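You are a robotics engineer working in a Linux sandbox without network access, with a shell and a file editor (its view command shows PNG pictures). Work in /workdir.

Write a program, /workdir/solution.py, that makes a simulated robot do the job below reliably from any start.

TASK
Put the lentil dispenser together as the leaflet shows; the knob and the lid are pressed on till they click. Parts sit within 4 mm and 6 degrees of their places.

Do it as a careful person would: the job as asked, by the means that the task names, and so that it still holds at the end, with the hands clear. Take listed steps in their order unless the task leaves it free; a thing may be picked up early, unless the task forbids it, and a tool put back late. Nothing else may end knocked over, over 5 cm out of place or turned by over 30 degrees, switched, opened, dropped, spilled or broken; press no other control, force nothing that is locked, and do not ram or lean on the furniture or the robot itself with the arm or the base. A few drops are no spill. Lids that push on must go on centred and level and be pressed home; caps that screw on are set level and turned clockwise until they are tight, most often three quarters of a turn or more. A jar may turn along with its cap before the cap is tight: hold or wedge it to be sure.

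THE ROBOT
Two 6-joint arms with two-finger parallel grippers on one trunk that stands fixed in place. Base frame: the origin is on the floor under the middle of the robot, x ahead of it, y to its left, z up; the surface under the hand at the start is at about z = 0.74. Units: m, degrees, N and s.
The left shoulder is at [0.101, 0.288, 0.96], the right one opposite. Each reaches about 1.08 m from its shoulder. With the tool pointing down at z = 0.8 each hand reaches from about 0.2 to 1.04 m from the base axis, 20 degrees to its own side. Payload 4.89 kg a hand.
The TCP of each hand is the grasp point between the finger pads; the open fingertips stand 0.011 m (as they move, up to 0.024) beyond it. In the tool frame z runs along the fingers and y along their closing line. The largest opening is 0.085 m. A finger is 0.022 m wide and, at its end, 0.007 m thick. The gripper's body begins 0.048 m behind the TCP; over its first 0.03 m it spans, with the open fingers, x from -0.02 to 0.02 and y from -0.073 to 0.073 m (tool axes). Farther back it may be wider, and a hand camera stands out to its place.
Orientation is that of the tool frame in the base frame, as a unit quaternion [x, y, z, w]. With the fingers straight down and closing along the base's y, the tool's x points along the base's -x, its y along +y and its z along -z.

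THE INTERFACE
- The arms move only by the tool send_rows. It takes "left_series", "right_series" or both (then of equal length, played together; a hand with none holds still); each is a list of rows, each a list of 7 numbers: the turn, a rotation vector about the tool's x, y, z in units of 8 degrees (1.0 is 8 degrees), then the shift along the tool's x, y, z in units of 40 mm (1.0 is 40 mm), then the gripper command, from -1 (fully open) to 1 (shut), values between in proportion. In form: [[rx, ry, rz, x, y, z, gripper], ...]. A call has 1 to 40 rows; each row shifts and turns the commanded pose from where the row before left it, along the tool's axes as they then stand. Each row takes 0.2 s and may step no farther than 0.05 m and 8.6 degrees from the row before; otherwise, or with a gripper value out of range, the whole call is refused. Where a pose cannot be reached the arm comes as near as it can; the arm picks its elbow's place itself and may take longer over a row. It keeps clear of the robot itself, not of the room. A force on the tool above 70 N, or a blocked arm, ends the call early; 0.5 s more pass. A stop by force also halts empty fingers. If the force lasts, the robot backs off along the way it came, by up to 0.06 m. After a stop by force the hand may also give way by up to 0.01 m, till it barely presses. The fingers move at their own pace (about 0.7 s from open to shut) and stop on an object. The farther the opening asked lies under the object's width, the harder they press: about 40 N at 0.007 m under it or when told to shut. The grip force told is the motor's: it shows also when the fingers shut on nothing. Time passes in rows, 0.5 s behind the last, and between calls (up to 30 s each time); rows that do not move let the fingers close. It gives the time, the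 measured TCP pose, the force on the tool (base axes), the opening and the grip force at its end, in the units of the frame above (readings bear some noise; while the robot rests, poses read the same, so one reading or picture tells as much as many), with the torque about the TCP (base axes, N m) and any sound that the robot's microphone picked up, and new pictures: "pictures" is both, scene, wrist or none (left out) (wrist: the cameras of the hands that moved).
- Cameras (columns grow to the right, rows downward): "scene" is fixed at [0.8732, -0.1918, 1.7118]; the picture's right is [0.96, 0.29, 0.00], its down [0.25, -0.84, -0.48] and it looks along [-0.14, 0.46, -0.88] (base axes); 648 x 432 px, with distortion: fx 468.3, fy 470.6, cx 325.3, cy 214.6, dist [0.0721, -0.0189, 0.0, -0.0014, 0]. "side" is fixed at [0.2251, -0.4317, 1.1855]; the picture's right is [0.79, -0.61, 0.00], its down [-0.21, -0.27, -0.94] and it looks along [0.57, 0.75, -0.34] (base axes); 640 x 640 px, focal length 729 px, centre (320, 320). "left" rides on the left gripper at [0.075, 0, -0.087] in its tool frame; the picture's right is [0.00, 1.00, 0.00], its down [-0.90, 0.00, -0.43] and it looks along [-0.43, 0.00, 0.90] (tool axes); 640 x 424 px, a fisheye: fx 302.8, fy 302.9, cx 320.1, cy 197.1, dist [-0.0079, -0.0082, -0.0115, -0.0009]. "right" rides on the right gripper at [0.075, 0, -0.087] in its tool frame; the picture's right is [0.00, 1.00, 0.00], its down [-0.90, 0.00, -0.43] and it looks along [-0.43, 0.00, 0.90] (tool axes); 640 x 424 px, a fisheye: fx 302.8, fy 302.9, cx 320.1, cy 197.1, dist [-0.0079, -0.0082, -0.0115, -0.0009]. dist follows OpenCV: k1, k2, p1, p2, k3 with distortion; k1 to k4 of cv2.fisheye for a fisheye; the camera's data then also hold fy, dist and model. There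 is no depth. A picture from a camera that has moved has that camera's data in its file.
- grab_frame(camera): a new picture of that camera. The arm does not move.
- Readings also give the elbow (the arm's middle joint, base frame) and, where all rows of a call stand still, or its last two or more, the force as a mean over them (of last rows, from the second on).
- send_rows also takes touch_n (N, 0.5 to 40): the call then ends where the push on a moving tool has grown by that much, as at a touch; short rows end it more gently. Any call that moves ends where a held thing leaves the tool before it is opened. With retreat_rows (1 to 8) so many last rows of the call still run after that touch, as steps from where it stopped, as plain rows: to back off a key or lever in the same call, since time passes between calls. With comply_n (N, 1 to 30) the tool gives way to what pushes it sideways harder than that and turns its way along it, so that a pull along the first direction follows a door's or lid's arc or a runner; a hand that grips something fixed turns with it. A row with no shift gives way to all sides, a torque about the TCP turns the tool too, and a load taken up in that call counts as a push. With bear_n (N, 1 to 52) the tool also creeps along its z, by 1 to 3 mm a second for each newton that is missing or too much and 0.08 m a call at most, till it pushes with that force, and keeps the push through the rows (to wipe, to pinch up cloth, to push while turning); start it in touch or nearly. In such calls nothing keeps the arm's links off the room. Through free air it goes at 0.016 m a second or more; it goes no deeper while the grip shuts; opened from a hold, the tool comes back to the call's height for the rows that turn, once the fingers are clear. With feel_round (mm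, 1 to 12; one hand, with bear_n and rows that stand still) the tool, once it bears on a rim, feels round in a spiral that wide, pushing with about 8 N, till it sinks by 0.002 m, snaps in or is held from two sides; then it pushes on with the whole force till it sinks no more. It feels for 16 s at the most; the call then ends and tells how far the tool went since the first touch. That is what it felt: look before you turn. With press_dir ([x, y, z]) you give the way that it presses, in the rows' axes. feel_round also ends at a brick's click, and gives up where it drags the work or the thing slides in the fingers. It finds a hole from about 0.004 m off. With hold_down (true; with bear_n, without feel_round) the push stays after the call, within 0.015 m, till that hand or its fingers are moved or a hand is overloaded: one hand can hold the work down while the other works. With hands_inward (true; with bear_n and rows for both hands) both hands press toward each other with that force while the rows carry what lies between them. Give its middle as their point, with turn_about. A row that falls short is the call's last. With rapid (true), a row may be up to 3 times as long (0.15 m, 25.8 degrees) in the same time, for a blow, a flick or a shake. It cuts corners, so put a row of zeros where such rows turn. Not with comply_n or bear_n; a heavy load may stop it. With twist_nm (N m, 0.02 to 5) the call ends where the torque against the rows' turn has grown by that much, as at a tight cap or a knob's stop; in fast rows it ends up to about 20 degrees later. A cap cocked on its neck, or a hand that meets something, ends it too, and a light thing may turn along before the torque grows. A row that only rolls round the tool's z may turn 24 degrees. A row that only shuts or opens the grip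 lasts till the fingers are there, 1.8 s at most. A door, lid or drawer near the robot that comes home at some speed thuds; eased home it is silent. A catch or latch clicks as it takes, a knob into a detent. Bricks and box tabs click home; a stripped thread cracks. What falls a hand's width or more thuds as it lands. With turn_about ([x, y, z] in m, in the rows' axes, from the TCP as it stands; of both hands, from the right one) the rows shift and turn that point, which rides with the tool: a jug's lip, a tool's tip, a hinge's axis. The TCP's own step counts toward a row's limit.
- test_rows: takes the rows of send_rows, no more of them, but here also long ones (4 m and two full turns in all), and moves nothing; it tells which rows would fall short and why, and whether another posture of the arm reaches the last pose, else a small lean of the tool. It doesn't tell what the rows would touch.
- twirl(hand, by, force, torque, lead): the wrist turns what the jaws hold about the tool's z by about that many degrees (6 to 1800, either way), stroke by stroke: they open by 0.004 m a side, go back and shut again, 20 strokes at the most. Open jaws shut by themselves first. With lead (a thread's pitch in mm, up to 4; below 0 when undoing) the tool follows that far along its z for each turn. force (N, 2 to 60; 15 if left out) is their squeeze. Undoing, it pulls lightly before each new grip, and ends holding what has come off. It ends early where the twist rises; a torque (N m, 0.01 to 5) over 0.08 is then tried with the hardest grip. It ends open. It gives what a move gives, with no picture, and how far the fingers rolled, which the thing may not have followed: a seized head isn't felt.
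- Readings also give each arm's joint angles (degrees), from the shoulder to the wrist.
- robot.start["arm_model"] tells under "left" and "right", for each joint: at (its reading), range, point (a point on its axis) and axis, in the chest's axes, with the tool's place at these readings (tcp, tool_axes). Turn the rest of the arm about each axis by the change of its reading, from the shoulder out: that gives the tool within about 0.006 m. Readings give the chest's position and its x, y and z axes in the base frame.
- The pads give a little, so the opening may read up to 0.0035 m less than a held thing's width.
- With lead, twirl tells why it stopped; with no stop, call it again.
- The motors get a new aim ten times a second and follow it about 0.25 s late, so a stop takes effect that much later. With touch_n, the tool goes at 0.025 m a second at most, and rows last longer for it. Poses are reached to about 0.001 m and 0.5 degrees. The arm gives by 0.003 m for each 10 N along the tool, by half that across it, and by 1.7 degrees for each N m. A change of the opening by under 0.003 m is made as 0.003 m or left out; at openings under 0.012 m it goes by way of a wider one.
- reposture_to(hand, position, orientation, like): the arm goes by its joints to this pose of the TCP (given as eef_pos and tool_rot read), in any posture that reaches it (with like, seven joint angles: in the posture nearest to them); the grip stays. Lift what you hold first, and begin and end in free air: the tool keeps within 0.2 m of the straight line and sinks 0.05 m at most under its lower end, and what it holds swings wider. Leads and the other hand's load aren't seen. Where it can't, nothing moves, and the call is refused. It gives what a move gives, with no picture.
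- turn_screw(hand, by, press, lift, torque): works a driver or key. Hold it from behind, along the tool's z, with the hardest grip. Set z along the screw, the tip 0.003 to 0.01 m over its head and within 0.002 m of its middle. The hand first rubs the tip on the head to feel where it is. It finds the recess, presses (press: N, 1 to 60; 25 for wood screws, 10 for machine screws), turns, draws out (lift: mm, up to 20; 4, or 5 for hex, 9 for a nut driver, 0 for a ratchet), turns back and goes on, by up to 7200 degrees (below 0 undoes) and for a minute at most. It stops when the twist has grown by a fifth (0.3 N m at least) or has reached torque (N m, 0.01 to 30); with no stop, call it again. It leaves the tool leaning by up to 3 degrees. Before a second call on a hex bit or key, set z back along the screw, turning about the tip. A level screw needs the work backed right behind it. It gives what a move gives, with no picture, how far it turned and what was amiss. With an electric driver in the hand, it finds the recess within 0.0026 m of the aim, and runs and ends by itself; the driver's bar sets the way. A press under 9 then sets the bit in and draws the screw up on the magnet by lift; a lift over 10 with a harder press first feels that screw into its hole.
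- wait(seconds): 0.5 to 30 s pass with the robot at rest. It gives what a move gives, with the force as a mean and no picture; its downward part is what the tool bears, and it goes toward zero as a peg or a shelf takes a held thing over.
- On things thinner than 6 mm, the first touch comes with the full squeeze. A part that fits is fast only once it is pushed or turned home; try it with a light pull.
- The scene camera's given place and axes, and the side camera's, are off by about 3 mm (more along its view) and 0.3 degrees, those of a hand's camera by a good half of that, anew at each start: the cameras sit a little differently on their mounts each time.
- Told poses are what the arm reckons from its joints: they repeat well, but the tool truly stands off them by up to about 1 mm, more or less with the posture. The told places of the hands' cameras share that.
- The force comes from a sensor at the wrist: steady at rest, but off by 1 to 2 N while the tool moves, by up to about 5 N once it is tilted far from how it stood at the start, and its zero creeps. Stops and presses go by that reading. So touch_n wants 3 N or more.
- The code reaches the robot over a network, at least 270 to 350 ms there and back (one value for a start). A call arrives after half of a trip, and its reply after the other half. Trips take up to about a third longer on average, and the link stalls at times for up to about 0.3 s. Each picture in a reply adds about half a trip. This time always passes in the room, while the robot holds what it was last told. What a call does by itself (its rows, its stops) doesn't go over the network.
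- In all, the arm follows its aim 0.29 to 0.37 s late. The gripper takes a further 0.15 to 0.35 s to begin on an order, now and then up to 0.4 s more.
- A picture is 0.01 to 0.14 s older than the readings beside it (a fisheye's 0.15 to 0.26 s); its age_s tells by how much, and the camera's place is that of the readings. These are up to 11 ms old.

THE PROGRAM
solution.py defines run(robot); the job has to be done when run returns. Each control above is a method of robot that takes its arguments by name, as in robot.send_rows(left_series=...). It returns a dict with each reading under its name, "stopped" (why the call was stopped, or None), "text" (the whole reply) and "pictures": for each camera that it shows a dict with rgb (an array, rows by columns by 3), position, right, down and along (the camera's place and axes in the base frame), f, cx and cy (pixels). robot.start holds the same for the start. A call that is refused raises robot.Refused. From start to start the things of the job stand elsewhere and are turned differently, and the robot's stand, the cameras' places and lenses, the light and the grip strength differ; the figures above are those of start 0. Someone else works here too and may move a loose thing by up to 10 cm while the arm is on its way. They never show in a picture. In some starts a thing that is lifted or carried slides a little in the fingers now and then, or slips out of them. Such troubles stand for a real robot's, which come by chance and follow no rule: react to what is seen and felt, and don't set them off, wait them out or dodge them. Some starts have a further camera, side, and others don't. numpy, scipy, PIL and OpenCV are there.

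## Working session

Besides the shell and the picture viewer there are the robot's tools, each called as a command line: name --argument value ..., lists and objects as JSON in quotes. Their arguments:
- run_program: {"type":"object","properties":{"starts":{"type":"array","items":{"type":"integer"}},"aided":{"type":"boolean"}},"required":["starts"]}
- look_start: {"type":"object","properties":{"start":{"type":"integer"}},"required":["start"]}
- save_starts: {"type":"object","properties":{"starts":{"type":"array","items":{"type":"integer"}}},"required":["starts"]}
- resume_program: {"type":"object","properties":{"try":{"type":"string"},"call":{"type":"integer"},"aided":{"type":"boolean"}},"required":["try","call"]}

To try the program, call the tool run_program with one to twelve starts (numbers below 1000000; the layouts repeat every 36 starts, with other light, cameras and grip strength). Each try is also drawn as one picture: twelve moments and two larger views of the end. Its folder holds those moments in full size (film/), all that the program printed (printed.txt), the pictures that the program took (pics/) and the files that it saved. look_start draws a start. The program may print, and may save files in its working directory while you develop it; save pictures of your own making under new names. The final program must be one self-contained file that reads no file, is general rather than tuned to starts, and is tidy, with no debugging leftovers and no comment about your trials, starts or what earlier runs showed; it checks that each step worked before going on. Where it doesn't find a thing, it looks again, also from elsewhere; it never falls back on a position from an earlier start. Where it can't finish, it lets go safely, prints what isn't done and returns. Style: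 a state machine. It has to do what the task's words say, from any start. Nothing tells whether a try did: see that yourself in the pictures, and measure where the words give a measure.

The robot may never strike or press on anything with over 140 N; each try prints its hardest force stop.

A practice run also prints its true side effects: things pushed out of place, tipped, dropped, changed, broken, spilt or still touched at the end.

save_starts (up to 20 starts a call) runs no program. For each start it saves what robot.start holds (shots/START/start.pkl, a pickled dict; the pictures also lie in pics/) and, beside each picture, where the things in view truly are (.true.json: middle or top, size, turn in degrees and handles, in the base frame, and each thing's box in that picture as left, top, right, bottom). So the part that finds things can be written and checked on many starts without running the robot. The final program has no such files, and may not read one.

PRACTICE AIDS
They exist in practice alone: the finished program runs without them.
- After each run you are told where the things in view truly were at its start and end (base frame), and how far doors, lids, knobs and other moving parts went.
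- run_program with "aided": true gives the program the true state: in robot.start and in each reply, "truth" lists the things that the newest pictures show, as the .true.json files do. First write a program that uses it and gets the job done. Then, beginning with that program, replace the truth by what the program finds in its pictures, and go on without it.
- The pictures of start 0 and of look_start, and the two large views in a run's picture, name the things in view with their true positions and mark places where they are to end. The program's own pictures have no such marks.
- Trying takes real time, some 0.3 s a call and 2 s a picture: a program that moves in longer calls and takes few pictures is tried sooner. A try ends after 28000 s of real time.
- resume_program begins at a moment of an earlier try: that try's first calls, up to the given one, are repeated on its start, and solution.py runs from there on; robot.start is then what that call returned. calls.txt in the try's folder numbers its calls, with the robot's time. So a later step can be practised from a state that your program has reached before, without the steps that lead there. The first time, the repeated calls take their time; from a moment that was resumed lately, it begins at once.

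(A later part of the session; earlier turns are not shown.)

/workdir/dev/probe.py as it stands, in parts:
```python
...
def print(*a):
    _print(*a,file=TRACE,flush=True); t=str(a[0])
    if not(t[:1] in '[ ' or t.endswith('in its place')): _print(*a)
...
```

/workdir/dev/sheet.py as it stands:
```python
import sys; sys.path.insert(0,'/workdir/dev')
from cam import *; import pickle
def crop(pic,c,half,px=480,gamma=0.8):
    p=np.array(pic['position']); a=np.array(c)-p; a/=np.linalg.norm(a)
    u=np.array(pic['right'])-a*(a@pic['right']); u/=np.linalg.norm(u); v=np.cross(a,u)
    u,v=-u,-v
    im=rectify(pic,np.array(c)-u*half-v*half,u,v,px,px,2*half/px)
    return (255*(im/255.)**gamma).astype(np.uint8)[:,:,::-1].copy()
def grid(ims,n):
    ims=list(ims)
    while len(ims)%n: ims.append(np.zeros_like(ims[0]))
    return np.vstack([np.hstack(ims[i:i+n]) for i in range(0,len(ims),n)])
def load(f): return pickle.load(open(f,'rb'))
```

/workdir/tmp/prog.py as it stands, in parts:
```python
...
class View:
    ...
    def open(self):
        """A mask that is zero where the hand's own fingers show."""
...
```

```bash
cd /workdir; cat src/f_plan.py
```

```text
# ---------------------------------------------------------------- planning

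BACK_OFF = 70 * MM              # from where a hand looks before it closes in
HOVER = 17 * MM                 # how far before its seat's rim a part waits
SLIDE = 22 * MM                 # room left under a carried part, as it may slide in the fingers


def clearance(arm, tool, gap, obstacles, load=None):
    """The room that the hand at this pose and opening, its wrist and its load's points have."""
    hand = gripper_at(gap)
    return min(obstacles.room(apply(tool, hand.points), hand.radii),
               obstacles.room(arm.posture(tool).knuckles[0], 0.065),
               np.inf if load is None else obstacles.room(apply(tool, load)))


def route(arm, start, goal, gap, obstacles, load=None, slide=0.0):
    """The legs (from, to, laps of yaw) of the lowest clear way between two tool poses, or None."""
    at_ends = [clearance(arm, T, gap, obstacles, load) - MM for T in (start, goal)]
    rolls = arm.posture([start, goal]).roll

    def clear(leg, drop=0.0):
        poses = line(*leg[:2], 15 * MM, laps=leg[2])
        posture = arm.posture([leg[0], *poses])
        if posture.slack[1:].min() < -4 * MM or np.abs(np.diff(posture.roll)).max() > 90:
            return False
        for T in poses[np.argsort(np.arange(len(poses)) % 4, kind='stable')]:
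            wanted = min(15 * MM, *(room + 0.15 * max(0.0, distance(T, end) - 0.04) if room > 0
                                    else room for room, end in zip(at_ends, (start, goal))))
            if clearance(arm, T, gap, obstacles, load) < wanted:
                return False
            if drop and obstacles.room(apply(T, load) - drop * Z) < 0:
                return False
        return True

    def via(T, height, pull):
        inward = unit((arm.base - T[:3, 3]) * (1, 1, 0))
        return moved(T, Z * max(0.0, height - T[2, 3]) + inward * pull)

    lowest = min(start[2, 3], goal[2, 3])
    for rise, pulls in sorted(product(np.arange(0, 0.4, 0.03), product((0, 0.04, 0.15), repeat=2)),
                              key=lambda option: option[0] + 2 * sum(option[1])):
        a, b = via(start, lowest + rise, pulls[0]), via(goal, lowest + rise, pulls[1])
        laps = (0, -1, 1) if abs(rolls[0] - rolls[1]) > 90 else (0,)
        across = next((leg for leg in ((a, b, k) for k in laps) if clear(leg, slide)), None)
        if across:
            ends = [leg for leg in ((start, a, 0), (b, goal, 0)) if distance(*leg[:2]) > 0]
            if all(map(clear, ends)):
                return [leg for leg in ((start, a, 0), across, (b, goal, 0)) if leg is across or distance(*leg[:2]) > 0]
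    return None


@dataclass(eq=False)
class Grasp:
    tool: np.ndarray            # in the part's frame
    width: float
    cost: float

    @property
    def openings(self):
        return [min(OPEN, self.width + extra * MM) for extra in (24, 14, 8)]


@lru_cache(maxsize=None)
def grasps(shape):
    """All ways to take a part, but for those that its likeness when turned gives."""
    found = []
    for pinch in shape.pinches:
        level = align(Y, pinch.line) if abs(pinch.line[2]) > 0.5 else turn(Z, heading(pinch.line) - 90)
        for tilt, depth, flip in product(range(0, 360, 15), pinch.depths, (0, 180)):
            width = pinch.width * MM
            tool = pose(np.multiply(pinch.point, MM)) @ level @ turn(Y, tilt) @ turn(Z, flip)
            grasp = Grasp(tool @ shift(z=depth * MM - tip_reach(width)), width,
                          pinch.cost + 0.3 * pinch.depths.index(depth))
            hand = gripper_at(grasp.openings[-1])
            if all(shape.blocks.room(apply(grasp.tool @ shift(z=-back * MM), hand.points), hand.radii) > 1.2 * MM
                   for back in (0, 8, 16, 28, 44)):
                found.append(grasp)
    return found


@dataclass
class Hold:
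    """How a hand holds a part at one place."""
    cost: float
    turn: np.ndarray            # which of the part's like poses the grasp refers to
    tool: np.ndarray
    opening: float


class Station:
    """The holds that an arm can have on a part in a given pose.

    entry is the shift to where the part comes from or goes; closing, if given, is the line that the fingers close on.
    """

    def __init__(self, arm, thing, obstacles, entry=30 * MM * Z, best_lean=0.0, closing=None):
        self.arm, self.thing, self.obstacles, self.entry, self.best_lean = arm, thing, obstacles, entry, best_lean
        self.upstanding = obstacles[2:]
        self.grasps, self.holds = grasps(thing.shape), {}
        self.tools = thing.pose @ thing.shape.turns @ np.array([grasp.tool for grasp in self.grasps])[:, None]
        postures = [arm.posture(T) for T in (self.tools, self.tools @ shift(z=-BACK_OFF), pose(entry) @ self.tools)]
        slack = np.min([posture.slack for posture in postures], axis=0).reshape(self.tools.shape[:2])
        lean = np.degrees(np.arccos(np.clip(-self.tools[..., 2, 2], -1, 1)))
        askew = np.degrees(np.abs(self.tools[..., 2, 1]))
        costs = (((lean - best_lean) / 20) ** 2 + (askew / 15) ** 2 + (postures[0].roll.reshape(lean.shape) / 150) ** 4
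                 + np.clip(1 - slack / 0.025, 0, 1))
        for T in arm.mishaps:
            offset = np.abs(self.tools - T)
            costs += 2.5 * ((offset[..., :3, 3].max(-1) < 0.012) & (offset[..., :3, :3].max((-1, -2)) < 0.15))
        lined_up = closing is None or np.abs(self.tools[..., :3, 1] @ closing) > 0.99
        self.costs = np.where((slack > 6 * MM) & lined_up, costs, np.inf)

    def hold(self, index):
        """The best hold with that grasp, or None."""
        if index not in self.holds:
            best = None
            for k in np.argsort(self.costs[index]):
                if self.costs[index, k] >= (best.cost if best else np.inf):
                    break
                fit = self.opening(self.grasps[index], self.tools[index, k])
                if fit and (best is None or self.costs[index, k] + fit[0] < best.cost):
                    best = Hold(self.costs[index, k] + fit[0], self.thing.shape.turns[k], self.tools[index, k], fit[1])
            self.holds[index] = best
        return self.holds[index]

    def hardship(self, easy=4.0, hopeless=12.0):
        """By how much its best hold costs more than an easy one."""
        bounds, best = self.costs.min(1) + [grasp.cost for grasp in self.grasps], hopeless
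        for index in np.argsort(bounds):
            if best <= max(easy, bounds[index]):
                break
            hold = self.hold(index)
            best = min(best, hold.cost) if hold else best
        return max(0.0, best - easy)

    def opening(self, grasp, tool):
        """A cost for how tight it gets round the hand, and the best opening for it; None if there is no room."""
        shut = [tool, moved(tool, self.entry / 2), moved(tool, self.entry)]
        if any(clearance(self.arm, T, grasp.width, self.obstacles) < 1.2 * MM for T in shut):
            return None
        options = []
        for rank, opening in enumerate(grasp.openings):
            way = [tool @ shift(z=-back) for back in (0, 0.015, 0.04, BACK_OFF)]
            if all(clearance(self.arm, T, opening, self.obstacles) > 1.2 * MM for T in way):
                room = min(clearance(self.arm, T, opening, self.upstanding) for T in way)
                options.append((0.4 * rank + 3 * max(0.0, 1 - room / (8 * MM)), opening))
                if room > 8 * MM:
                    break
        return min(options, default=None)


@dataclass
class Move:
    """Taking a part from one place to another."""
    arm: Arm
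    name: str
    grasp: Grasp
    pick: Hold
    put: Hold
    goal: np.ndarray
    cost: float
    final: bool = False         # whether the goal is the part's place in the dispenser


def transfer(start, end, final=False):
    """The best move between two stations of one arm, or None."""
    bounds = start.costs.min(1) + end.costs.min(1) + [grasp.cost for grasp in start.grasps]
    best = None
    for index in np.argsort(bounds):
        if bounds[index] >= (best.cost - 0.5 if best else np.inf):
            break
        pick = start.hold(index)
        put = pick and end.hold(index)
        if put:
            cost = start.grasps[index].cost + pick.cost + put.cost
            if best is None or cost < best.cost:
                best = Move(start.arm, start.thing.name, start.grasps[index], pick, put, end.thing.pose, cost, final)
    return best


def cheapest(moves):
    return min(filter(None, moves), key=lambda move: move.cost, default=None)


def viewpoint(arm, target, reach, yaw, obstacles):
    """A clear tool pose, turned about so, from which the camera sees the target from that far; or None."""
    options = product((0, 20, -20, 40, -40, 60, -60, 90, -90), (0, 12, 24, 36, 48))
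    for more, lean in sorted(options, key=lambda option: abs(option[0]) + 1.2 * option[1]):
        T = tool_pose((0, 0, 0), yaw + more, lean)
        T = moved(T, target - apply(T @ CAMERA @ turn(X, 8), Z * reach))
        if arm.posture(T).slack[0] > 5 * MM and clearance(arm, T, OPEN, obstacles) > 0.02:
            return T
    return None


@dataclass
class Steadying:
    """How the left hand holds a seated part from above: the TCP's height on it, the yaws that it may have, the gaps."""
    name: str
    height: float
    yaws: tuple
    width: float
    opening: float

    def tool(self, arm, place):
        poses = [place @ tool_pose((0, 0, self.height), yaw) for yaw in self.yaws]
        return poses[0] if abs(arm.posture(poses[0]).roll[0]) < 160 else poses[1]


BY_HOUSING = Steadying('housing', 43 * MM, (-90, 90), 56 * MM, OPEN)
BY_HANDLE = Steadying('lid', 13 * MM + tip_reach(24 * MM), (0, 180), 24 * MM, 54 * MM)
# In the housing's frame: the shut right hand, with its fingertips' upper edge on the middle of the knob's face.
TIPS_ON_KNOB = tool_pose((0, -50.5 * MM, 39 * MM), 90, 60) @ shift(9 * MM, 0, 0.5 * MM - tip_reach(0))


def hand_blocks(tool, gap):
    return gripper_at(gap).blocks.at(tool)


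class Planner:
    def __init__(self, world, left, right):
        self.world, self.left, self.right = world, left, right

    def seat_station(self, thing, carrier, obstacles):
        """The station at a part's seat on a carrier in this pose."""
        seat = SEATS[thing.name]
        entry = -carrier[:3, :3] @ seat.way * (seat.travel * MM + HOVER)
        seated = thing.at(carrier @ seat.place)
        if thing.name == 'knob':
            obstacles += hand_blocks(BY_HOUSING.tool(self.left, carrier), BY_HOUSING.width).grown(4 * MM)
            return Station(self.right, seated, obstacles, entry, best_lean=60)
        return Station(self.left, seated, obstacles, entry, closing=carrier[:3, 1] if thing.name == 'lid' else None)

    def next_move(self, thing):
        """The move that brings a part nearer to its place; where other parts are in the way, one of theirs."""
        plan = self.foot_move if thing.name == 'foot' else self.part_move
        move = plan(thing)
        loose = [other for other in self.world.known([thing]) if not other.seated]
        for other in sorted(loose, key=lambda other: norm(other.centre - thing.centre))[:4] if move is None else ():
            where, other.pose = other.pose, None
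            freed = plan(thing)
            other.pose = where
            if freed:
                kept_free = drum(110, 0, 20).at(pose(thing.centre)) + drum(110, 0, 20).at(pose(freed.goal[:3, 3]))
                move = self.to_spot(other, other.shape.ups[0], self.world.obstacles([other]), kept_free)
            if move:
                break
        return move

    def part_move(self, thing):
        """The move to a part's seat, or else to a free spot from where the way is easier."""
        obstacles = self.world.obstacles([thing])
        seat = self.seat_station(thing, self.world.parts[SEATS[thing.name].carrier].pose, obstacles)
        direct = transfer(Station(seat.arm, thing, obstacles, best_lean=seat.best_lean / 2), seat, final=True)
        if direct and direct.cost < 4:
            return direct
        move = self.to_spot(thing, thing.shape.ups[0], obstacles, onward=seat)
        if direct and not (move and move.cost < direct.cost):
            return direct
        if move or is_upright(thing):
            return move
        sides = product((seat, None), sorted(thing.shape.ups[1:], key=lambda up: -up[2]))
        return next(filter(None, (self.to_spot(thing, up, obstacles, onward=onward) for onward, up in sides)), None)

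    def to_spot(self, thing, up, obstacles, kept_free=Blocks([], []), onward=None):
        """The best move to a free spot, to lie with that side up; its cost is mostly that of going onward."""
        starts, moves = [Station(arm, thing, obstacles) for arm in (self.left, self.right)], []
        for spot in self.free_spots(thing, up, obstacles + kept_free):
            ends = {start.arm: Station(start.arm, spot, obstacles) for start in starts}
            move = cheapest(transfer(start, ends[start.arm]) for start in starts)
            if move and onward:
                second = transfer(ends[onward.arm], onward)
                move.cost = 0.3 * move.cost + 1 + second.cost if second else np.inf
            if move and move.cost < np.inf:
                moves.append(move)
            if len(moves) >= 6:
                break
        return cheapest(moves)

    def free_spots(self, thing, up, obstacles):
        """A part laid, turned various ways, on the roomiest spots of the board that both arms reach well."""
        board, rest = self.world.board.pose, thing.shape.resting(up)
        radius = norm(apply(rest, thing.shape.mesh.corners)[:, :2]).max()
        xs, ys = (np.arange(radius + 0.02 - half, half - radius - 0.02, 0.01) for half in BOARD_SIZE / 2)
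        points = apply(board, np.array(list(product(xs, ys, [0.01]))))
        room = obstacles[2:].gaps(points).min(0) - radius
        far = np.maximum(*(norm((points - arm.base)[:, :2]) for arm in (self.left, self.right)))
        merit = np.where(room > 0.01, np.minimum(room, 0.09) - 0.3 * np.maximum(far - 0.85, 0), -np.inf)
        turns = rest @ thing.shape.turns @ inverse(rest)
        for _ in range(6):
            point = points[merit.argmax()]
            if merit.max() == -np.inf:
                return
            merit[norm(points - point) < 0.06] = -np.inf
            for yaw in range(0, 360 // sum(turns[:, 2, 2] > 0.999), 45):
                yield thing.at(shift(*point[:2], BOARD_Z) @ turn(Z, yaw) @ rest)

    def foot_move(self, foot):
        """The move to the nearest pose of the foot in which the hands can do all steps; if it stays, without grasp."""
        obstacles = self.world.obstacles([foot])
        start = Station(self.left, foot, obstacles)
        steps = 0.02 * np.arange(-8, 9)
        options = sorted(product(steps, steps, range(-90, 90, 10)),
                         key=lambda option: np.hypot(option[0], option[1]) / 0.05 + abs(option[2]) / 30)

        def moves():
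            for x, y, yaw in options:
                place = self.facing(moved(foot.pose @ turn(Z, yaw), (x, y, 0)))
                if self.within_reach(place) and x == y == yaw == 0:
                    yield Move(self.left, foot.name, None, None, None, place, 0.0, True)
                elif self.within_reach(place) and self.fits(foot.at(place), obstacles):
                    yield transfer(start, Station(self.left, foot.at(place), obstacles), final=True)

        tried = []
        for move in islice(filter(None, moves()), 25):
            tried.append((self.hardship(move.goal), move))
            if tried[-1][0] == 0:
                break
        return min(tried, key=lambda trial: trial[0], default=(0, None))[1]

    def facing(self, foot):
        """The foot's pose, told so that the knob's side is the one toward the right arm."""
        return foot if foot[:3, 1] @ (foot[:3, 3] - self.right.base) > 0 else foot @ turn(Z, 180)

    def within_reach(self, place):
        knob = place @ tool_pose((0, -0.03, 0.131), 90, 60)
        lids = [place @ shift(z=0.286), place @ leaning(0, 5) @ shift(z=0.216)]
        return (self.right.posture(knob).slack[0] > 0.018
                and self.left.posture([BY_HANDLE.tool(self.left, lid) for lid in lids]).slack.min() > 0.01)

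    def fits(self, foot, obstacles):
        points = apply(foot.pose, foot.shape.points)
        return self.world.overhang(points).max() < -5 * MM and obstacles[2:].gaps(points).min() > 10 * MM

    def hardship(self, place):
        """How awkward it is, with the foot there, to take the parts near it and to put all parts in; 0 if easy."""
        parts = {name: thing.at(thing.pose) for name, thing in self.world.parts.items()}
        parts['foot'].pose, total = place, 0.0
        for name, seat in SEATS.items():
            thing, carrier = parts[name], parts[seat.carrier].pose
            others = [other.blocks for other in parts.values() if other is not thing and other.pose is not None]
            obstacles = sum(others, self.world.furniture())
            station = self.seat_station(thing, carrier, obstacles)
            total += 3 * station.hardship()
            if thing.pose is not None and distance(thing.pose, place) < 0.2:
                total += min(Station(arm, thing, obstacles).hardship() for arm in {station.arm, self.left})
            thing.pose = carrier @ seat.place
        return total
```

```bash
cd /workdir; cat src/c_arm.py; cat src/a_base.py
```

```text
# -------------------------------------------------------------------- arms

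DOWN = pose(rotation=np.diag([-1.0, 1.0, -1.0]))
UPPER_ARM, FOREARM = 0.425, 0.392


class Trouble(Exception):
    """A step did not come off; the text says what was seen or felt."""


class Blocked(Trouble):
    """A hand could not get to where it was to go."""


def tool_pose(position, yaw, lean=0.0):
    """The tool pointing down, its camera looking toward the heading yaw, its tip leaning on that way."""
    return pose(position) @ turn(Z, yaw) @ turn(Y, -lean) @ DOWN


def between(A, B, shares, laps=0):
    """Tool poses on the straight way from A to B, with lean and yaw changing evenly."""
    leans, yaws = [], []
    for T in (A, B):
        lean = align(-Z, T[:3, 2])
        leans.append(Rotation.from_matrix(lean[:3, :3]).as_rotvec())
        yaws.append(heading((lean.T @ T @ DOWN)[:3, 0]))
    s = np.asarray(shares)[:, None]
    yaw = yaws[0] + s * (wrapped(yaws[1] - yaws[0]) + 360 * laps)
    rotations = Rotation.from_rotvec((1 - s) * leans[0] + s * leans[1]) * Rotation.from_rotvec(np.radians(yaw) * Z)
    poses = np.tile(np.eye(4), (len(s), 1, 1))
    poses[:, :3, :3] = rotations.as_matrix() @ DOWN[:3, :3]
    poses[:, :3, 3] = (1 - s) * A[:3, 3] + s * B[:3, 3]
    return poses


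def strides(A, B, step, degrees, laps=0):
    """How many strides of at most this length and turn the way from A to B takes."""
    way = between(A, B, np.linspace(0, 1, 9), laps)
    turned = 8 * max(angle(a, b) for a, b in zip(way, way[1:]))
    return max(distance(A, B) / step, turned / degrees)


def line(A, B, step, degrees=5.0, laps=0):
    count = max(1, int(np.ceil(strides(A, B, step, degrees, laps))))
    return between(A, B, np.arange(1, count + 1) / count, laps)


def glide(A, B, step=0.04, laps=0):
    """Poses for the rows from A to B, starting and ending gently so that corners are not cut."""
    needed = strides(A, B, step, 8.0, laps)
    for count in range(1, 200):
        paces = np.minimum(1, 0.35 * np.minimum(np.arange(count) + 1, count - np.arange(count)))
        if paces.sum() >= needed:
            return between(A, B, np.cumsum(paces) / paces.sum(), laps)


@dataclass
class Posture:
    """What an arm needs for a batch of tool poses."""
    slack: np.ndarray           # reach to spare in m, below zero out of reach or beyond a joint's range
    roll: np.ndarray            # the last joint's angle
    knuckles: np.ndarray        # the middles of the wrist joints and of the forearm


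class Arm:
    def __init__(self, robot, side):
        self.robot, self.side = robot, side
        self.sign = 1 if side == 'left' else -1
        self.base = np.array([0.06, 0.42 * self.sign, 0.96])
        self.rest = tool_pose((0.5, 0.6 if side == 'left' else -0.3, 1.05), 0)
        self.mount = np.zeros(3)        # how the camera sits off its told place
        self.clicked = False
        self.mishaps = []               # tool poses on the way to which something went wrong
        self.read(robot.start)
        self.aim, self.opening = self.tool, OPEN

    def read(self, reply):
        def reading(name):
            return reply.get(f'{self.side}_{name}')

        self.tool = pose(reading('eef_pos'), Rotation.from_quat(reading('tool_rot')).as_matrix())
        self.gap = reading('finger_gap')
        mean = reading('mean force')
        self.force = np.array(reading('contact_force') if mean is None else mean, float)

    def posture(self, tools):
        """Inverse kinematics with the elbow up."""
        tools = np.reshape(tools, (-1, 4, 4))
        x, z = tools[:, :3, 0], tools[:, :3, 2]
        wrist = tools[:, :3, 3] - 0.242 * z
        reach = wrist - self.base
        pan = np.arctan2(reach[:, 1], reach[:, 0]) + self.sign * np.arcsin(0.134 / np.maximum(norm(reach[:, :2]), 0.2))
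        ahead = np.c_[np.cos(pan), np.sin(pan), np.zeros_like(pan)]
        across = np.cross(Z, ahead)
        link = unit(np.cross(z, across))
        inner = wrist - 0.1 * link
        span = np.hypot(dot(inner - self.base, ahead), inner[:, 2] - self.base[2])
        roll = np.degrees(np.arctan2(dot(np.cross(-link, x), z), dot(-link, x)))
        fine = (np.abs(roll) < 170) & (np.abs(dot(z, across)) < 0.85) & (z[:, 2] < 0.05) & (span > 0.25)
        slack = np.where(fine, UPPER_ARM + FOREARM - 0.008 - span, -1.0)
        forearm = inner + self.sign * 0.134 * across
        return Posture(slack, roll, np.stack([wrist, inner, forearm], axis=1))

    def rows(self, poses):
        rows, last = [], self.aim
        for T in poses:
            twist = twist_between(last, T)
            rows.append([*(np.degrees(twist[3:]) / 8), *(twist[:3] / 0.04), 1 - 2 * self.opening / OPEN])
            last = T
        return np.clip(rows, -4, 4).tolist()

    def note(self, reply, poses, free):
        """Takes in a reply and keeps the commanded pose in step with the robot's."""
        self.read(reply)
        self.aim = poses[-1]
        if reply['stopped'] or free and (distance(self.aim, self.tool) > 3 * MM or angle(self.aim, self.tool) > 1.5):
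            self.aim = self.tool
        elif free:
            self.aim = twisted(self.aim, 0.4 * twist_between(self.aim, self.tool))

    def follow(self, poses, free=True, **options):
        """Goes through the poses, a row each; tells whether a touch ended the way."""
        for first in range(0, len(poses), 40):
            last = first + 40 >= len(poses)
            reply = send({self: poses[first:first + 40]}, free and last, **options)
            if reply['stopped']:
                return True
        return False

    def reach(self, goal):
        """Goes straight to a pose, and makes up for what the joints fall short of it."""
        self.follow([*glide(self.aim, goal, 0.02), goal])
        for _ in range(3):
            if distance(self.tool, goal) > 0.5 * MM or angle(self.tool, goal) > 0.4:
                self.follow([goal @ inverse(self.tool) @ self.aim] * 2, free=False)
        if distance(self.tool, goal) > 3 * MM:
            raise Blocked(f'the {self.side} hand fell short of its aim')

    def feel(self, step, touch_n):
        """Goes by this step unless it meets something first; tells whether it did."""
        return self.follow(line(self.aim, moved(self.aim, step), 5 * MM), free=False, touch_n=touch_n)

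    def steady_force(self):
        self.follow([self.aim] * 3, free=False)
        return self.force

    def set_gap(self, opening):
        self.opening = float(np.clip(opening, 0, OPEN))
        self.follow([self.aim] * 2, free=False)

    def look(self):
        return View(self.robot.grab_frame(camera=self.side)['pictures'][self.side], self)


def send(ways, free, **options):
    """One call of send_rows for the given arms' poses; raises where it ends other than by a sought touch."""
    robot = next(iter(ways)).robot
    reply = robot.send_rows(**{f'{arm.side}_series': arm.rows(poses) for arm, poses in ways.items()}, **options)
    for arm, poses in ways.items():
        arm.note(reply, poses, free)
        arm.clicked |= bool(re.search('heard:.*(snap|click)', reply['text']))
    why = reply['stopped']
    if why and 'left the tool' in why:
        raise Trouble('the part left the fingers')
    if why and 'as was asked' not in why:
        raise Blocked(f'the arm was stopped: {why}')
    return reply
"""Assembles the lentil dispenser in the order of its leaflet.

The parts are found by matching their 3-D shapes to the hand cameras' pictures.
Grasps and paths are planned against those shapes, and a state machine takes
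each part through look, grasp, carry, seat and check.
"""
import re
from collections import Counter
from copy import copy
from dataclasses import dataclass, field
from functools import cached_property, lru_cache
from itertools import islice, product, starmap

import cv2
import numpy as np
from scipy.spatial.transform import Rotation
from scipy.stats import qmc

MM = 0.001
X, Y, Z = np.eye(3)


# ---------------------------------------------------------------- geometry

def dot(a, b):
    return np.einsum('...i,...i->...', a, b)


def norm(v):
    return np.sqrt(dot(v, v))


def unit(v):
    return v / np.maximum(norm(v), 1e-12)[..., None]


def pose(position=(0, 0, 0), rotation=np.eye(3)):
    T = np.eye(4)
    T[:3, :3], T[:3, 3] = rotation, position
    return T


def shift(x=0.0, y=0.0, z=0.0):
    return pose((x, y, z))


def turn(axis, degrees):
    return pose(rotation=Rotation.from_rotvec(np.radians(degrees) * unit(np.asarray(axis, float))).as_matrix())


def inverse(T):
    return pose(-T[:3, :3].T @ T[:3, 3], T[:3, :3].T)


def apply(T, points):
    return np.asarray(points) @ T[:3, :3].T + T[:3, 3]


def moved(T, step):
    """T shifted by a step given in the base frame."""
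    return pose(T[:3, 3] + step, T[:3, :3])


def twisted(T, twist):
    """T shifted and turned along its own axes; twist is (x, y, z, rx, ry, rz) in m and rad."""
    return T @ pose(twist[:3], Rotation.from_rotvec(twist[3:]).as_matrix())


def twist_between(A, B):
    D = inverse(A) @ B
    return np.r_[D[:3, 3], Rotation.from_matrix(D[:3, :3]).as_rotvec()]


def distance(A, B):
    return float(norm(A[:3, 3] - B[:3, 3]))


def angle(A, B):
    return float(np.degrees(norm(twist_between(A, B)[3:])))


def angle_between(a, b):
    return float(np.degrees(np.arccos(np.clip(unit(a) @ unit(b), -1, 1))))


def heading(v):
    return float(np.degrees(np.arctan2(v[1], v[0])))


def align(a, b):
    """The least turn that takes direction a to direction b."""
    axis = np.cross(a, b)
    return turn(axis if norm(axis) > 1e-9 else np.cross(a, [0.6, 0.64, 0.48]), angle_between(a, b))


def spread(x, y, z, rx, ry, rz):
    """Standard deviations of a pose, from mm and degrees."""
    return np.r_[np.array([x, y, z]) * MM, np.radians([rx, ry, rz])]


def wrapped(degrees):
    return (degrees + 180) % 360 - 180
```

```bash
cd /workdir; ls runs | tail -12; ls runs/038_start156 runs/038_start155 | head -30; cat dev/probe.py; cat dev/data.py; cat dev/t_search.py | head -60
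```

```text
037_start145
037_start146
037_start147
037_start148
038_start149
038_start150
038_start151
038_start152
038_start153
038_start154
038_start155
038_start156
runs/038_start155:
calls.txt
film
film.png
log.pkl
pics
printed.txt
solution.py
trace.txt

runs/038_start156:
calls.txt
film
film.png
log.pkl
pics
printed.txt
solution.py
trace.txt


# ======== dev instrumentation (not part of the final program)
import pickle,time,traceback
NAMES={'dispenser foot':'foot','spill tray':'tray','catch cup':'cup','post':'post','bridge':'bridge','wheel housing':'housing','paddle wheel':'wheel','turning knob':'knob','canister':'canister','canister lid':'lid'}
np.set_printoptions(suppress=True,precision=1,linewidth=200)
_print=print; TRACE=open('trace.txt','w')
def print(*a):
    _print(*a,file=TRACE,flush=True); t=str(a[0])
    if not(t[:1] in '[ ' or t.endswith('in its place')): _print(*a)
class Spy:
    def __init__(s,r): s.r=r; s.start=r.start; s.Refused=r.Refused; s.t=0; s.n=0; s.truth=[]; s.hook=None; s.real=[0,0]
    def send_rows(s,**k):
        s.hook and s.hook(); t0=time.time(); o=s.r.send_rows(**k); s.real[0]+=time.time()-t0; s.t=o['t']; s.n+=1
        s.text=o['text']; odd=[l for l in s.text.split('\n') if not re.match(r'(t|left_|right_|chest|heard|stopped)\b|left_|right_',l) and l.strip() and "joints allow" not in l]
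        if odd: print('   call',s.n,' / '.join(odd)[:300])
        h=[l for l in o['text'].split('\n') if l.startswith('heard')]
        if h or o['stopped'] and 'as was asked' not in o['stopped']: print('   call',s.n,h,o['stopped'])
        return o
    def grab_frame(s,**k):
        t0=time.time(); o=s.r.grab_frame(**k); s.real[1]+=time.time()-t0; s.truth=o.get('truth',[]); s.n+=1; return o
LOG=[]; SNAPS=[]; RESUME=None
_settle=Fit.settle; FITS=[]
def settle(self,tries=1):
    _settle(self,tries); self.sc=self.score(); FITS.append(self); del FITS[:-20]; return self
Fit.settle=settle
class Probe(Job):
    def look(s,arm):
        v=Job.look(s,arm); s.looked=True
        LOG.append(dict(state=s.state,side=arm.side,pic=v.picture,gap=arm.gap,truth=s.robot.truth,mount=arm.mount,name=s.move and s.move.name,in_hand=s.in_hand,n=s.robot.n,
            other=(s.other(arm).tool,s.other(arm).gap),sway=s.world.sway,poses={k:p.pose for k,p in s.world.parts.items()},seated=[k for k,p in s.world.parts.items() if p.seated],board=s.world.board.pose))
        return v
    def err(s,p):
        c=[t for t in s.robot.truth if NAMES.get(t['name'])==p.name.split()[-1]]
        if not c or p.pose is None: return ''
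        t=min(c,key=lambda t:norm(np.array(t['centre'])-p.centre))
        return f"{p.name[:4]}{(p.centre-t['centre'])*1e3} y{t['yaw']:.0f} t{t['tilt']}"
    def tower(s):
        T={NAMES.get(t['name']):t for t in s.robot.truth}
        if 'foot' not in T: return ''
        f=T['foot']; y=s.world.foot.pose[:3,1] if s.world.foot.pose is not None else Y
        return ''.join(f" {n[:2]}{(np.array(T[n]['centre'])-f['centre'])@y*1e3:.0f}t{T[n]['tilt']}" for n in('bridge','canister','lid') if n in T and (n=='bridge' or s.world.parts[n].seated))
    def press(s,goal,way,zero,firmly):
        a=s.arm; tr=[]; h=None if s.stand is None else s.left; h0=h and h.tool
        def spy(): l=zero-a.force; tr.append(f"{(goal[:3,3]-a.tool[:3,3])@way*1e3:.1f}:{l@way:.0f}/{norm(l-way*(l@way)):.0f}"+(f"h{(h.tool-h0)[:3,3]@way*1e3:.1f}" if h else '')+'!'*a.clicked)
        s.robot.hook=spy
        try: r=Job.press(s,goal,way,zero,firmly)
        finally: spy(); s.robot.hook=None; print('     press',' '.join(tr),'lat',(a.tool-goal)[:3,3]*1e3)
        return r
    def snap(s,state):
        w=s.world; m=s.move; hd=lambda h:h and dict(vars(h))
        return dict(state=state,n=s.robot.n,board=w.board.pose,leaflet=w.leaflet.pose,doubt=w.leaflet_doubt,cloths=(w.cloths.frames,w.cloths.sizes),last_seen={k:t.pose for k,t in w.last_seen.items()},sway=w.sway,lean=w.lean,
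            parts={k:{a:b for a,b in vars(p).items() if a!='shape'} for k,p in w.parts.items()},arms={a.side:dict(mount=a.mount,aim=a.aim,opening=a.opening) for a in(s.left,s.right)},
            move=m and dict(vars(m),arm=m.arm.side,grasp=hd(m.grasp),pick=hd(m.pick),put=hd(m.put)),
            job={k:v for k,v in vars(s).items() if isinstance(v,(int,float,bool,tuple,np.ndarray,type(None))) and k not in('move','world','planner')})
    def restore(s,d):
        s.world=w=World(d['board']); s.planner=Planner(w,s.left,s.right); w.leaflet.pose=d['leaflet']; w.leaflet_doubt=d['doubt']; w.cloths=Blocks(*d['cloths']); w.last_seen={k:w.parts[k].at(p) for k,p in d['last_seen'].items()}; w.sway=d['sway']; w.lean=d['lean']
        for k,v in d['parts'].items(): vars(w.parts[k]).update(v)
        for k,v in d['arms'].items(): vars(getattr(s,k)).update(v)
        m=d['move']; vars(s).update(d['job']); s.robot.n=d['n']
        if m: s.move=Move(**dict(m,arm=getattr(s,m['arm']),grasp=m['grasp'] and Grasp(**m['grasp']),pick=m['pick'] and Hold(**m['pick']),put=m['put'] and Hold(**m['put'])))
        return getattr(s,d['state'])
    def run(s):
        state=s.restore(RESUME) if RESUME else s.locate_board; t00=time.time()
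        while state:
            if s.world: SNAPS.append(s.snap(state.__name__))
            s.state=state.__name__; s.looked=False; FITS.clear(); t0=time.process_time(); held=s.in_hand
            try: nxt=state()
            except (Trouble,GiveUp,s.robot.Refused) as e:
                nxt=s.after(e,state)
                if isinstance(e,Blocked): print('    ',' | '.join(l for l in s.robot.text.split('\n') if re.search('joint|force:|reach|pos',l))[:700], 'aims',s.left.aim[:3,3]*1e3,s.right.aim[:3,3]*1e3)
            except Exception: traceback.print_exc(); nxt=None
            m=s.move; x=''
            if s.state=='choose' and m and m.grasp and nxt==s.approach: x=f"{m.name} {m.arm.side} final={m.final} lean {angle_between(m.pick.tool[:3,2],-Z):.0f}/{angle_between(m.put.tool[:3,2],-Z):.0f} open {m.pick.opening*1e3:.0f} c{m.cost:.1f}"
            if s.looked and m and s.state not in('search','survey','view_foot','confirm'):
                x=' '.join(f'{f.sc*100:.0f}' for f in FITS[-{'aim':20,'check_seat':9,'inspect':9,'push_wheel':9}.get(s.state,1):])+' '+s.err(s.part)
                if s.state in('aim','check_seat') and m.name in SEATS: x+=' '+s.err(s.world.parts[SEATS[m.name].carrier])
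                if s.state=='check_seat' and FITS: f=FITS[-1]; x+=f' tw{np.r_[f.twist[:3]*1e3,np.degrees(f.twist[3:])]}'
                if s.state=='aim' and held is not None and s.in_hand is not None: w=twist_between(np.eye(4),s.in_hand@inverse(held)); x+=f' slip{np.r_[w[:3]*1e3,np.degrees(w[3:])]}'
                if s.state=='grasp': x+=f' gap{s.arm.gap*1e3:.1f} w{s.weight:.1f}'
            if s.looked and s.world.parts['knob'].seated and s.state not in('approach','grasp'): w=twist_between(shift(z=.098),s.world.sway@shift(z=.098)); x+=f' {s.world.lean} sway[{w[1]*1e3:.1f} {np.degrees(w[3]):.1f}] true'+s.tower()
            if s.state in('survey','search','confirm'): x='missing '+str([p.name for p in s.world.missing()])+' doubt '+str([p.name for p in s.world.known() if p.doubtful])+(f' {FITS[-1].sc:.2f}' if FITS else '')
            if x: print(f'[{s.robot.n} t{s.robot.t:.0f}] {s.state} {x}'+(f' cpu{time.process_time()-t0:.0f}' if time.process_time()-t0>4 else ''))
            if s.looked: LOG[-1]['after']={k:p.pose for k,p in s.world.parts.items()}
            state=nxt
        pickle.dump(dict(log=LOG,snaps=SNAPS,start=s.robot.start,mounts=dict(left=s.left.mount,right=s.right.mount)),open('log.pkl','wb')); print('real s',round(time.time()-t00),'rows/pics',np.round(s.robot.real),'cpu',round(time.process_time()),'setbacks',dict(s.setbacks))
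def run(robot): Probe(Spy(robot)).run()
import sys,pickle,glob,time; sys.path[:0]=['/workdir/tmp','/workdir/dev']
from prog import *
from sheet import load,grid
NAMES={'dispenser foot':'foot','spill tray':'tray','catch cup':'cup','post':'post','bridge':'bridge','wheel housing':'housing','paddle wheel':'wheel','turning knob':'knob','canister':'canister','canister lid':'lid'}
class Rb: pass
def survey(f):
    d=load(f); r=Rb(); r.start=d['start']; A={s:Arm(r,s) for s in('left','right')}
    B,sc=find_board([View(p,A.get(k)) for k,p in r.start['pictures'].items()])
    V=[View(v['pic'],A[v['side']]) for v in d['views']]
    T={(t['name'],tuple(t['centre'])):t for v in d['views'] for t in v['truth']}
    return r,list(A.values()),B,V,list(T.values())
def draw(fit,view,px=300,g=.7,k=0):
    tr=fit.trace(fit.things[k],view)
    if tr is None: return np.zeros((px,px,3),np.uint8)
    off,plain,P,_=fit.measure(tr,2); uv=view.project(P)
    lo=uv.min(0)-10;hi=uv.max(0)+10;s=px/(hi-lo).max()
    im=cv2.warpAffine(view.picture['rgb'],np.array([[s,0,-lo[0]*s],[0,s,-lo[1]*s]]),(px,px),flags=cv2.INTER_CUBIC)
    im=(255*(im/255.)**g).astype(np.uint8)[:,:,::-1].copy()
    for u,o,p,t in zip((uv-lo)*s,off,plain,tr.trust):
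        good=p*np.exp(-.5*(o/1.1)**4)>.5
        cv2.circle(im,(int(u[0]*8),int(u[1]*8)),9 if t>.5 else 5,(0,255,0) if good else (0,0,255) if t>0 else (255,128,0),-1,cv2.LINE_AA,3)
    return im
def true_pose(t):
    """pose of a truth entry; tilted ones only roughly (None)"""
    n=NAMES.get(t['name']); c=np.array(t['centre'])
    if n=='wheel': return pose(c)@turn(Z,t['yaw']+90)@turn(Y,-90)@turn(Z,90)
    if t['tilt']: return None
    return shift(c[0],c[1],t['foot_top_z'][0])@turn(Z,t['yaw'])
def error(thing,T):
    """(dx,dy,dz mm, yaw deg, tilt est, tilt true) of an estimate against the truth list"""
    c=[t for t in T if NAMES.get(t['name'])==thing.name.split()[-1]]
    if not c: return None
    t=min(c,key=lambda t:norm(np.array(t['centre'])-thing.centre))
    per=360/(thing.shape.turns[:,2,2]>.99).sum(); n=NAMES[t['name']]
    yaw=heading(thing.pose[:3,2])-t['yaw']+90 if n=='wheel' else heading(thing.pose[:3,0])-t['yaw']
    if n=='wheel': per=360
    return np.r_[(thing.centre-t['centre'])*1e3,0 if per<20 else (yaw+per/2)%per-per/2,angle_between(thing.pose[:3,2],Z),t['tilt']]
def true_things(T):
    out=[Thing(NAMES[t['name']],SHAPES[NAMES[t['name']]],true_pose(t)) for t in T if t['name'] in NAMES]
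    b=[t for t in T if 'board' in t['name']][0]
    return [t for t in out if t.pose is not None]+[Thing('board',BOARD,shift(*b['centre'][:2],BOARD_Z)@turn(Z,b['yaw']+90))]
def logged(f):
    """log entries of a probe run, each with a View"""
    d=load(f if f.endswith('pkl') else f'/workdir/{f}/log.pkl'); r=Rb(); r.start=d['start']
    for e in d['log']:
        a=Arm(r,e['side']); a.gap=e['gap']; a.mount=d['mounts'][e['side']]; e['view']=View(e['pic'],a)
        e['view'].hands.append((gripper_at(e['other'][1]).mesh,e['other'][0]))
    return d['log']
def zoom(view,c,half,px=400,g=.6):
    u=view.project(c); s=px/(2*half*view.picture['f']/norm(c-view.camera[:3,3]))
    im=cv2.warpAffine(view.picture['rgb'],np.array([[s,0,px/2-u[0]*s],[0,s,px/2-u[1]*s]]),(px,px),flags=cv2.INTER_CUBIC)
    return (255*(im/255.)**g).astype(np.uint8)[:,:,::-1].copy()
"""re-runs the logged searches (dropped or moved parts): t_search.py REGEX k n"""
import sys; sys.path[:0]=['/workdir/dev']
from data import *
np.set_printoptions(suppress=True,precision=0)
def world_of(d):
    w=World(d['board']); w.leaflet.pose=d['leaflet']; w.leaflet_doubt=d['doubt']; w.cloths=Blocks(*d['cloths']); w.sway=d.get('sway',np.eye(4))
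    w.last_seen={k:w.parts[k].at(p) for k,p in d['last_seen'].items()}
    for k,v in d['parts'].items(): vars(w.parts[k]).update(v)
    return w
def episodes(rx):
    for f in sorted(glob.glob('/workdir/runs/0[2-9]*/log.pkl')):
        if not re.search(rx,f) or 'search' not in ''.join(open(g).read() for g in glob.glob(f.replace('log.pkl','[tp]r*.txt'))): continue
        S=load(f)['snaps']; L=logged(f); A={}
        for e in L: e['view'].arm=A.setdefault(e['side'],e['view'].arm)
        for a,b in zip(S,S[1:]):
            E=[e for e in L if a['n']<e['n']<=b['n']]
            if a['state']=='search' and E and E[0]['truth']:
                T=list({(t['name'],tuple(t['centre'])):t for e in E for t in e['truth']}.values())
                yield f.split('/')[3]+f":{a['n']}",a,[e['view'] for e in E],T
if __name__=='__main__':
  for i,(tag,snap,V,T) in enumerate(episodes(sys.argv[1])):
    if i%int(sys.argv[3])!=int(sys.argv[2]): continue
    try: W=world_of(snap)
    except Exception as e: print(tag,'old'); continue
    M=W.missing(); t0=time.time(); W.find(Chart(V,W.board.pose)); out=f'{tag} {len(V)}v {time.time()-t0:.0f}s'
    for p in M:
        tt=[t for t in T if NAMES.get(t['name'])==p.name.split()[-1]]
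        if p.pose is None: out+=f" {p.name}:MISSING {[(t['centre'],t['tilt']) for t in tt]}"; continue
        e=error(p,T); sc=Fit([p],LOOSE,best_views(V,p.centre),W.covers([p])).score()
        out+=f' {p.name} {sc*100:.0f}'+'?'*bool(p.doubtful)+(' unseen' if e is None else (' !' if norm(e[:3])>6 else ' ')+str(e.round()))
    print(out,flush=True)
```

```bash
cd /workdir; cat shots/0/pics/000_scene.true.json | head -80; grep -h -i -l "lever\|door" shots/*/pics/*.true.json | wc -l
```

```text
{"time_s": 0.0, "things": [{"name": "dispenser foot", "centre": [0.718, 0.304, 0.772], "size": [0.152, 0.116, 0.032], "yaw": 87.0, "tilt": 0, "foot_top_z": [0.756, 0.788], "box": [287, 184, 353, 253]}, {"name": "spill tray", "centre": [0.839, 0.48, 0.762], "size": [0.092, 0.08, 0.013], "yaw": -90.0, "tilt": 0, "foot_top_z": [0.756, 0.769], "box": [369, 150, 408, 189]}, {"name": "catch cup", "centre": [0.939, 0.582, 0.77], "size": [0.053, 0.054, 0.042], "yaw": 113.0, "tilt": 35, "foot_top_z": [0.732, 0.808], "box": [425, 131, 451, 157]}, {"name": "post", "centre": [0.699, 0.455, 0.798], "size": [0.01, 0.01, 0.084], "yaw": -90.0, "tilt": 0, "foot_top_z": [0.756, 0.84], "box": [328, 143, 334, 164]}, {"name": "post", "centre": [0.699, 0.515, 0.798], "size": [0.01, 0.01, 0.084], "yaw": -90.0, "tilt": 0, "foot_top_z": [0.756, 0.84], "box": [335, 123, 341, 145]}, {"name": "bridge", "centre": [0.855, 0.714, 0.759], "size": [0.14, 0.063, 0.02], "yaw": -13.0, "tilt": 8, "foot_top_z": [0.74, 0.779], "box": [388, 88, 441, 114]}, {"name": "wheel housing", "centre": [0.894, 0.176, 0.787], "size": [0.056, 0.056, 0.062], "yaw": 110.0, "tilt": 0, "foot_top_z": [0.756, 0.818], "box": [368, 266, 400, 302]}, {"name": "paddle wheel", "centre": [0.713, 0.185, 0.775], "size": [0.042, 0.038, 0.076], "yaw":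 -90.0, "tilt": 90, "foot_top_z": [0.756, 0.794], "box": [285, 250, 320, 273]}, {"name": "canister", "centre": [0.898, 0.011, 0.794], "size": [0.076, 0.076, 0.076], "yaw": 58.0, "tilt": 0, "foot_top_z": [0.756, 0.832], "box": [339, 332, 395, 395]}, {"name": "turning knob", "centre": [0.648, 0.092, 0.766], "size": [0.028, 0.028, 0.02], "yaw": -94.0, "tilt": 0, "foot_top_z": [0.756, 0.776], "box": [252, 286, 267, 301]}, {"name": "canister lid", "centre": [0.745, -0.038, 0.769], "size": [0.077, 0.077, 0.027], "yaw": 175.0, "tilt": 0, "foot_top_z": [0.756, 0.783], "box": [257, 344, 307, 396]}, {"name": "checked napkin", "centre": [0.82, -0.192, 0.761], "corners": [[0.855, -0.293, 0.741], [0.945, -0.241, 0.743], [0.74, -0.122, 0.744], [0.717, -0.17, 0.742]], "top_z": 0.801, "own_corners": [[0.827, -0.147, 0.741], [0.717, -0.17, 0.742], [0.845, -0.2, 0.78], [0.909, -0.246, 0.741]], "lies_open": 0.27, "box": [251, 415, 303, 433]}, {"name": "dispenser board", "centre": [0.774, 0.32, 0.758], "size": [0.77, 0.3, 0.036], "yaw": -90.0, "tilt": 0, "foot_top_z": [0.74, 0.776], "box": [221, 87, 439, 414]}]}20
```

```bash
cd /workdir; python3 - <<'E'
import json,glob
for s in range(36):
    T={}
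    for f in glob.glob(f'shots/{s}/pics/*.true.json'):
        for t in json.load(open(f))['things']: T[t['name']]=t
    b=T['dispenser board']['centre']
    o=[(n,[round(x-y,3) for x,y in zip(t['centre'],b[:2]+[0])],t.get('size'),t.get('yaw'),t.get('handles')) for n,t in T.items() if not any(k in n for k in('dispenser','tray','cup','post','bridge','wheel','canister','knob','napkin'))]
    print(s,b,o)
E
tail -40 runs/038_start156/trace.txt | cut -c1-330
```

```text
0 [0.774, 0.32, 0.758] []
1 [0.774, 0.32, 0.758] []
   call 296 the left forearm leant on something, up to 51 N / hardest press of base, trunk or arm so far: 67 N / stops so far: 4
   call 296 [] stopped in row 4 (left hand): the arm was blocked (forearm on something outside); the commanded pose is now the measured one
confirm: the arm was stopped: stopped in row 4 (left hand): the arm was blocked (forearm on something outside); the commanded pose is now the measured one
     left_eef_pos: [0.7016, 0.8569, 0.8682] | left_contact_force: [0.8, -0.7, -0.2] | left_grip_force: 0.0 | left_joint angles: [-46.4, 38.4, 0.0, 94.1, 162.0, 82.9, -5.9] | right_eef_pos: [0.5005, -0.3002, 1.0504] | right_contact_force: [-0.2, -0.2, 0.2] | right_grip_force: 0.1 | right_joint angles: [-1.8, -6.1, 0.0, 109.4, 103
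[296 t621] confirm missing [] doubt ['second post']
   call 297 hardest press of base, trunk or arm so far: 67 N / stops so far: 4
   call 298 hardest press of base, trunk or arm so far: 67 N / stops so far: 4
   call 299 hardest press of base, trunk or arm so far: 67 N / stops so far: 4
   call 301 the left forearm leant on something, up to 56 N / hardest press of base, trunk or arm so far: 67 N / stops so far: 5
   call 301 [] stopped in row 5 (left hand): the arm was blocked (forearm on something outside); the commanded pose is now the measured one
confirm: the arm was stopped: stopped in row 5 (left hand): the arm was blocked (forearm on something outside); the commanded pose is now the measured one
     left_eef_pos: [0.7036, 0.8554, 0.8712] | left_contact_force: [0.8, -0.2, 0.2] | left_grip_force: 0.1 | left_joint angles: [-46.1, 38.2, 0.0, 93.4, 160.6, 83.4, -4.8] | right_eef_pos: [0.5004, -0.3003, 1.0504] | right_contact_force: [0.3, 0.0, 0.2] | right_grip_force: 0.0 | right_joint angles: [-1.8, -6.1, 0.0, 109.4, 103.3,
[301 t629] confirm missing [] doubt ['second post']
   call 302 hardest press of base, trunk or arm so far: 67 N / stops so far: 5
   call 303 hardest press of base, trunk or arm so far: 67 N / stops so far: 5
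   call 304 hardest press of base, trunk or arm so far: 67 N / stops so far: 5
   call 306 the left forearm leant on something, up to 57 N / hardest press of base, trunk or arm so far: 67 N / stops so far: 6
   call 306 [] stopped in row 5 (left hand): the arm was blocked (forearm on something outside); the commanded pose is now the measured one
confirm: the arm was stopped: stopped in row 5 (left hand): the arm was blocked (forearm on something outside); the commanded pose is now the measured one
     left_eef_pos: [0.7052, 0.8665, 0.8723] | left_contact_force: [0.8, -0.5, 0.1] | left_grip_force: 0.1 | left_joint angles: [-46.7, 39.0, 0.0, 92.1, 160.3, 83.1, -5.3] | right_eef_pos: [0.5002, -0.3008, 1.0504] | right_contact_force: [-0.3, -0.1, 0.4] | right_grip_force: 0.2 | right_joint angles: [-1.9, -6.1, 0.0, 109.4, 103.
[306 t636] confirm missing [] doubt ['second post']
   call 307 the left forearm leant on something, up to 10 N / hardest press of base, trunk or arm so far: 67 N / stops so far: 6
   call 308 the left forearm leant on something, up to 8 N / hardest press of base, trunk or arm so far: 67 N / stops so far: 6
   call 309 the left forearm leant on something, up to 11 N / hardest press of base, trunk or arm so far: 67 N / stops so far: 6
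   call 311 the left forearm leant on something, up to 50 N / hardest press of base, trunk or arm so far: 67 N / stops so far: 7
   call 311 [] stopped in row 4 (left hand): the arm was blocked (forearm on something outside); the commanded pose is now the measured one
confirm: the arm was stopped: stopped in row 4 (left hand): the arm was blocked (forearm on something outside); the commanded pose is now the measured one
     left_eef_pos: [0.7023, 0.8568, 0.8688] | left_contact_force: [0.8, 0.0, -0.1] | left_grip_force: 0.0 | left_joint angles: [-46.3, 38.4, 0.0, 93.8, 161.6, 83.2, -5.5] | right_eef_pos: [0.5005, -0.3002, 1.0504] | right_contact_force: [0.2, -0.2, 0.3] | right_grip_force: 0.0 | right_joint angles: [-1.8, -6.1, 0.0, 109.4, 103.3
[311 t644] confirm missing [] doubt ['second post']
   call 312 hardest press of base, trunk or arm so far: 67 N / stops so far: 7
   call 313 hardest press of base, trunk or arm so far: 67 N / stops so far: 7
   call 314 hardest press of base, trunk or arm so far: 67 N / stops so far: 7
   call 316 the left forearm leant on something, up to 60 N / hardest press of base, trunk or arm so far: 67 N / stops so far: 8
   call 316 [] stopped in row 5 (left hand): the arm was blocked (forearm on something outside); the commanded pose is now the measured one
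confirm: the arm was stopped: stopped in row 5 (left hand): the arm was blocked (forearm on something outside); the commanded pose is now the measured one
     left_eef_pos: [0.7036, 0.8547, 0.8727] | left_contact_force: [1.4, -0.9, -0.9] | left_grip_force: 0.1 | left_joint angles: [-46.1, 38.1, 0.0, 93.5, 160.6, 83.3, -4.5] | right_eef_pos: [0.5004, -0.3003, 1.0505] | right_contact_force: [0.0, -0.2, 0.4] | right_grip_force: 0.1 | right_joint angles: [-1.8, -6.1, 0.0, 109.4, 103.
[316 t651] confirm missing [] doubt ['second post']
   call 317 hardest press of base, trunk or arm so far: 67 N / stops so far: 8
Not done: the second post, the bridge, the housing, the wheel, the knob, the canister, the lid.
real s 751 rows/pics [526. 100.] cpu 70 setbacks {'second post': 1, 'search': 9}Traceback (most recent call last):
  File "<stdin>", line 6, in <module>
KeyError: 'dispenser board'
```

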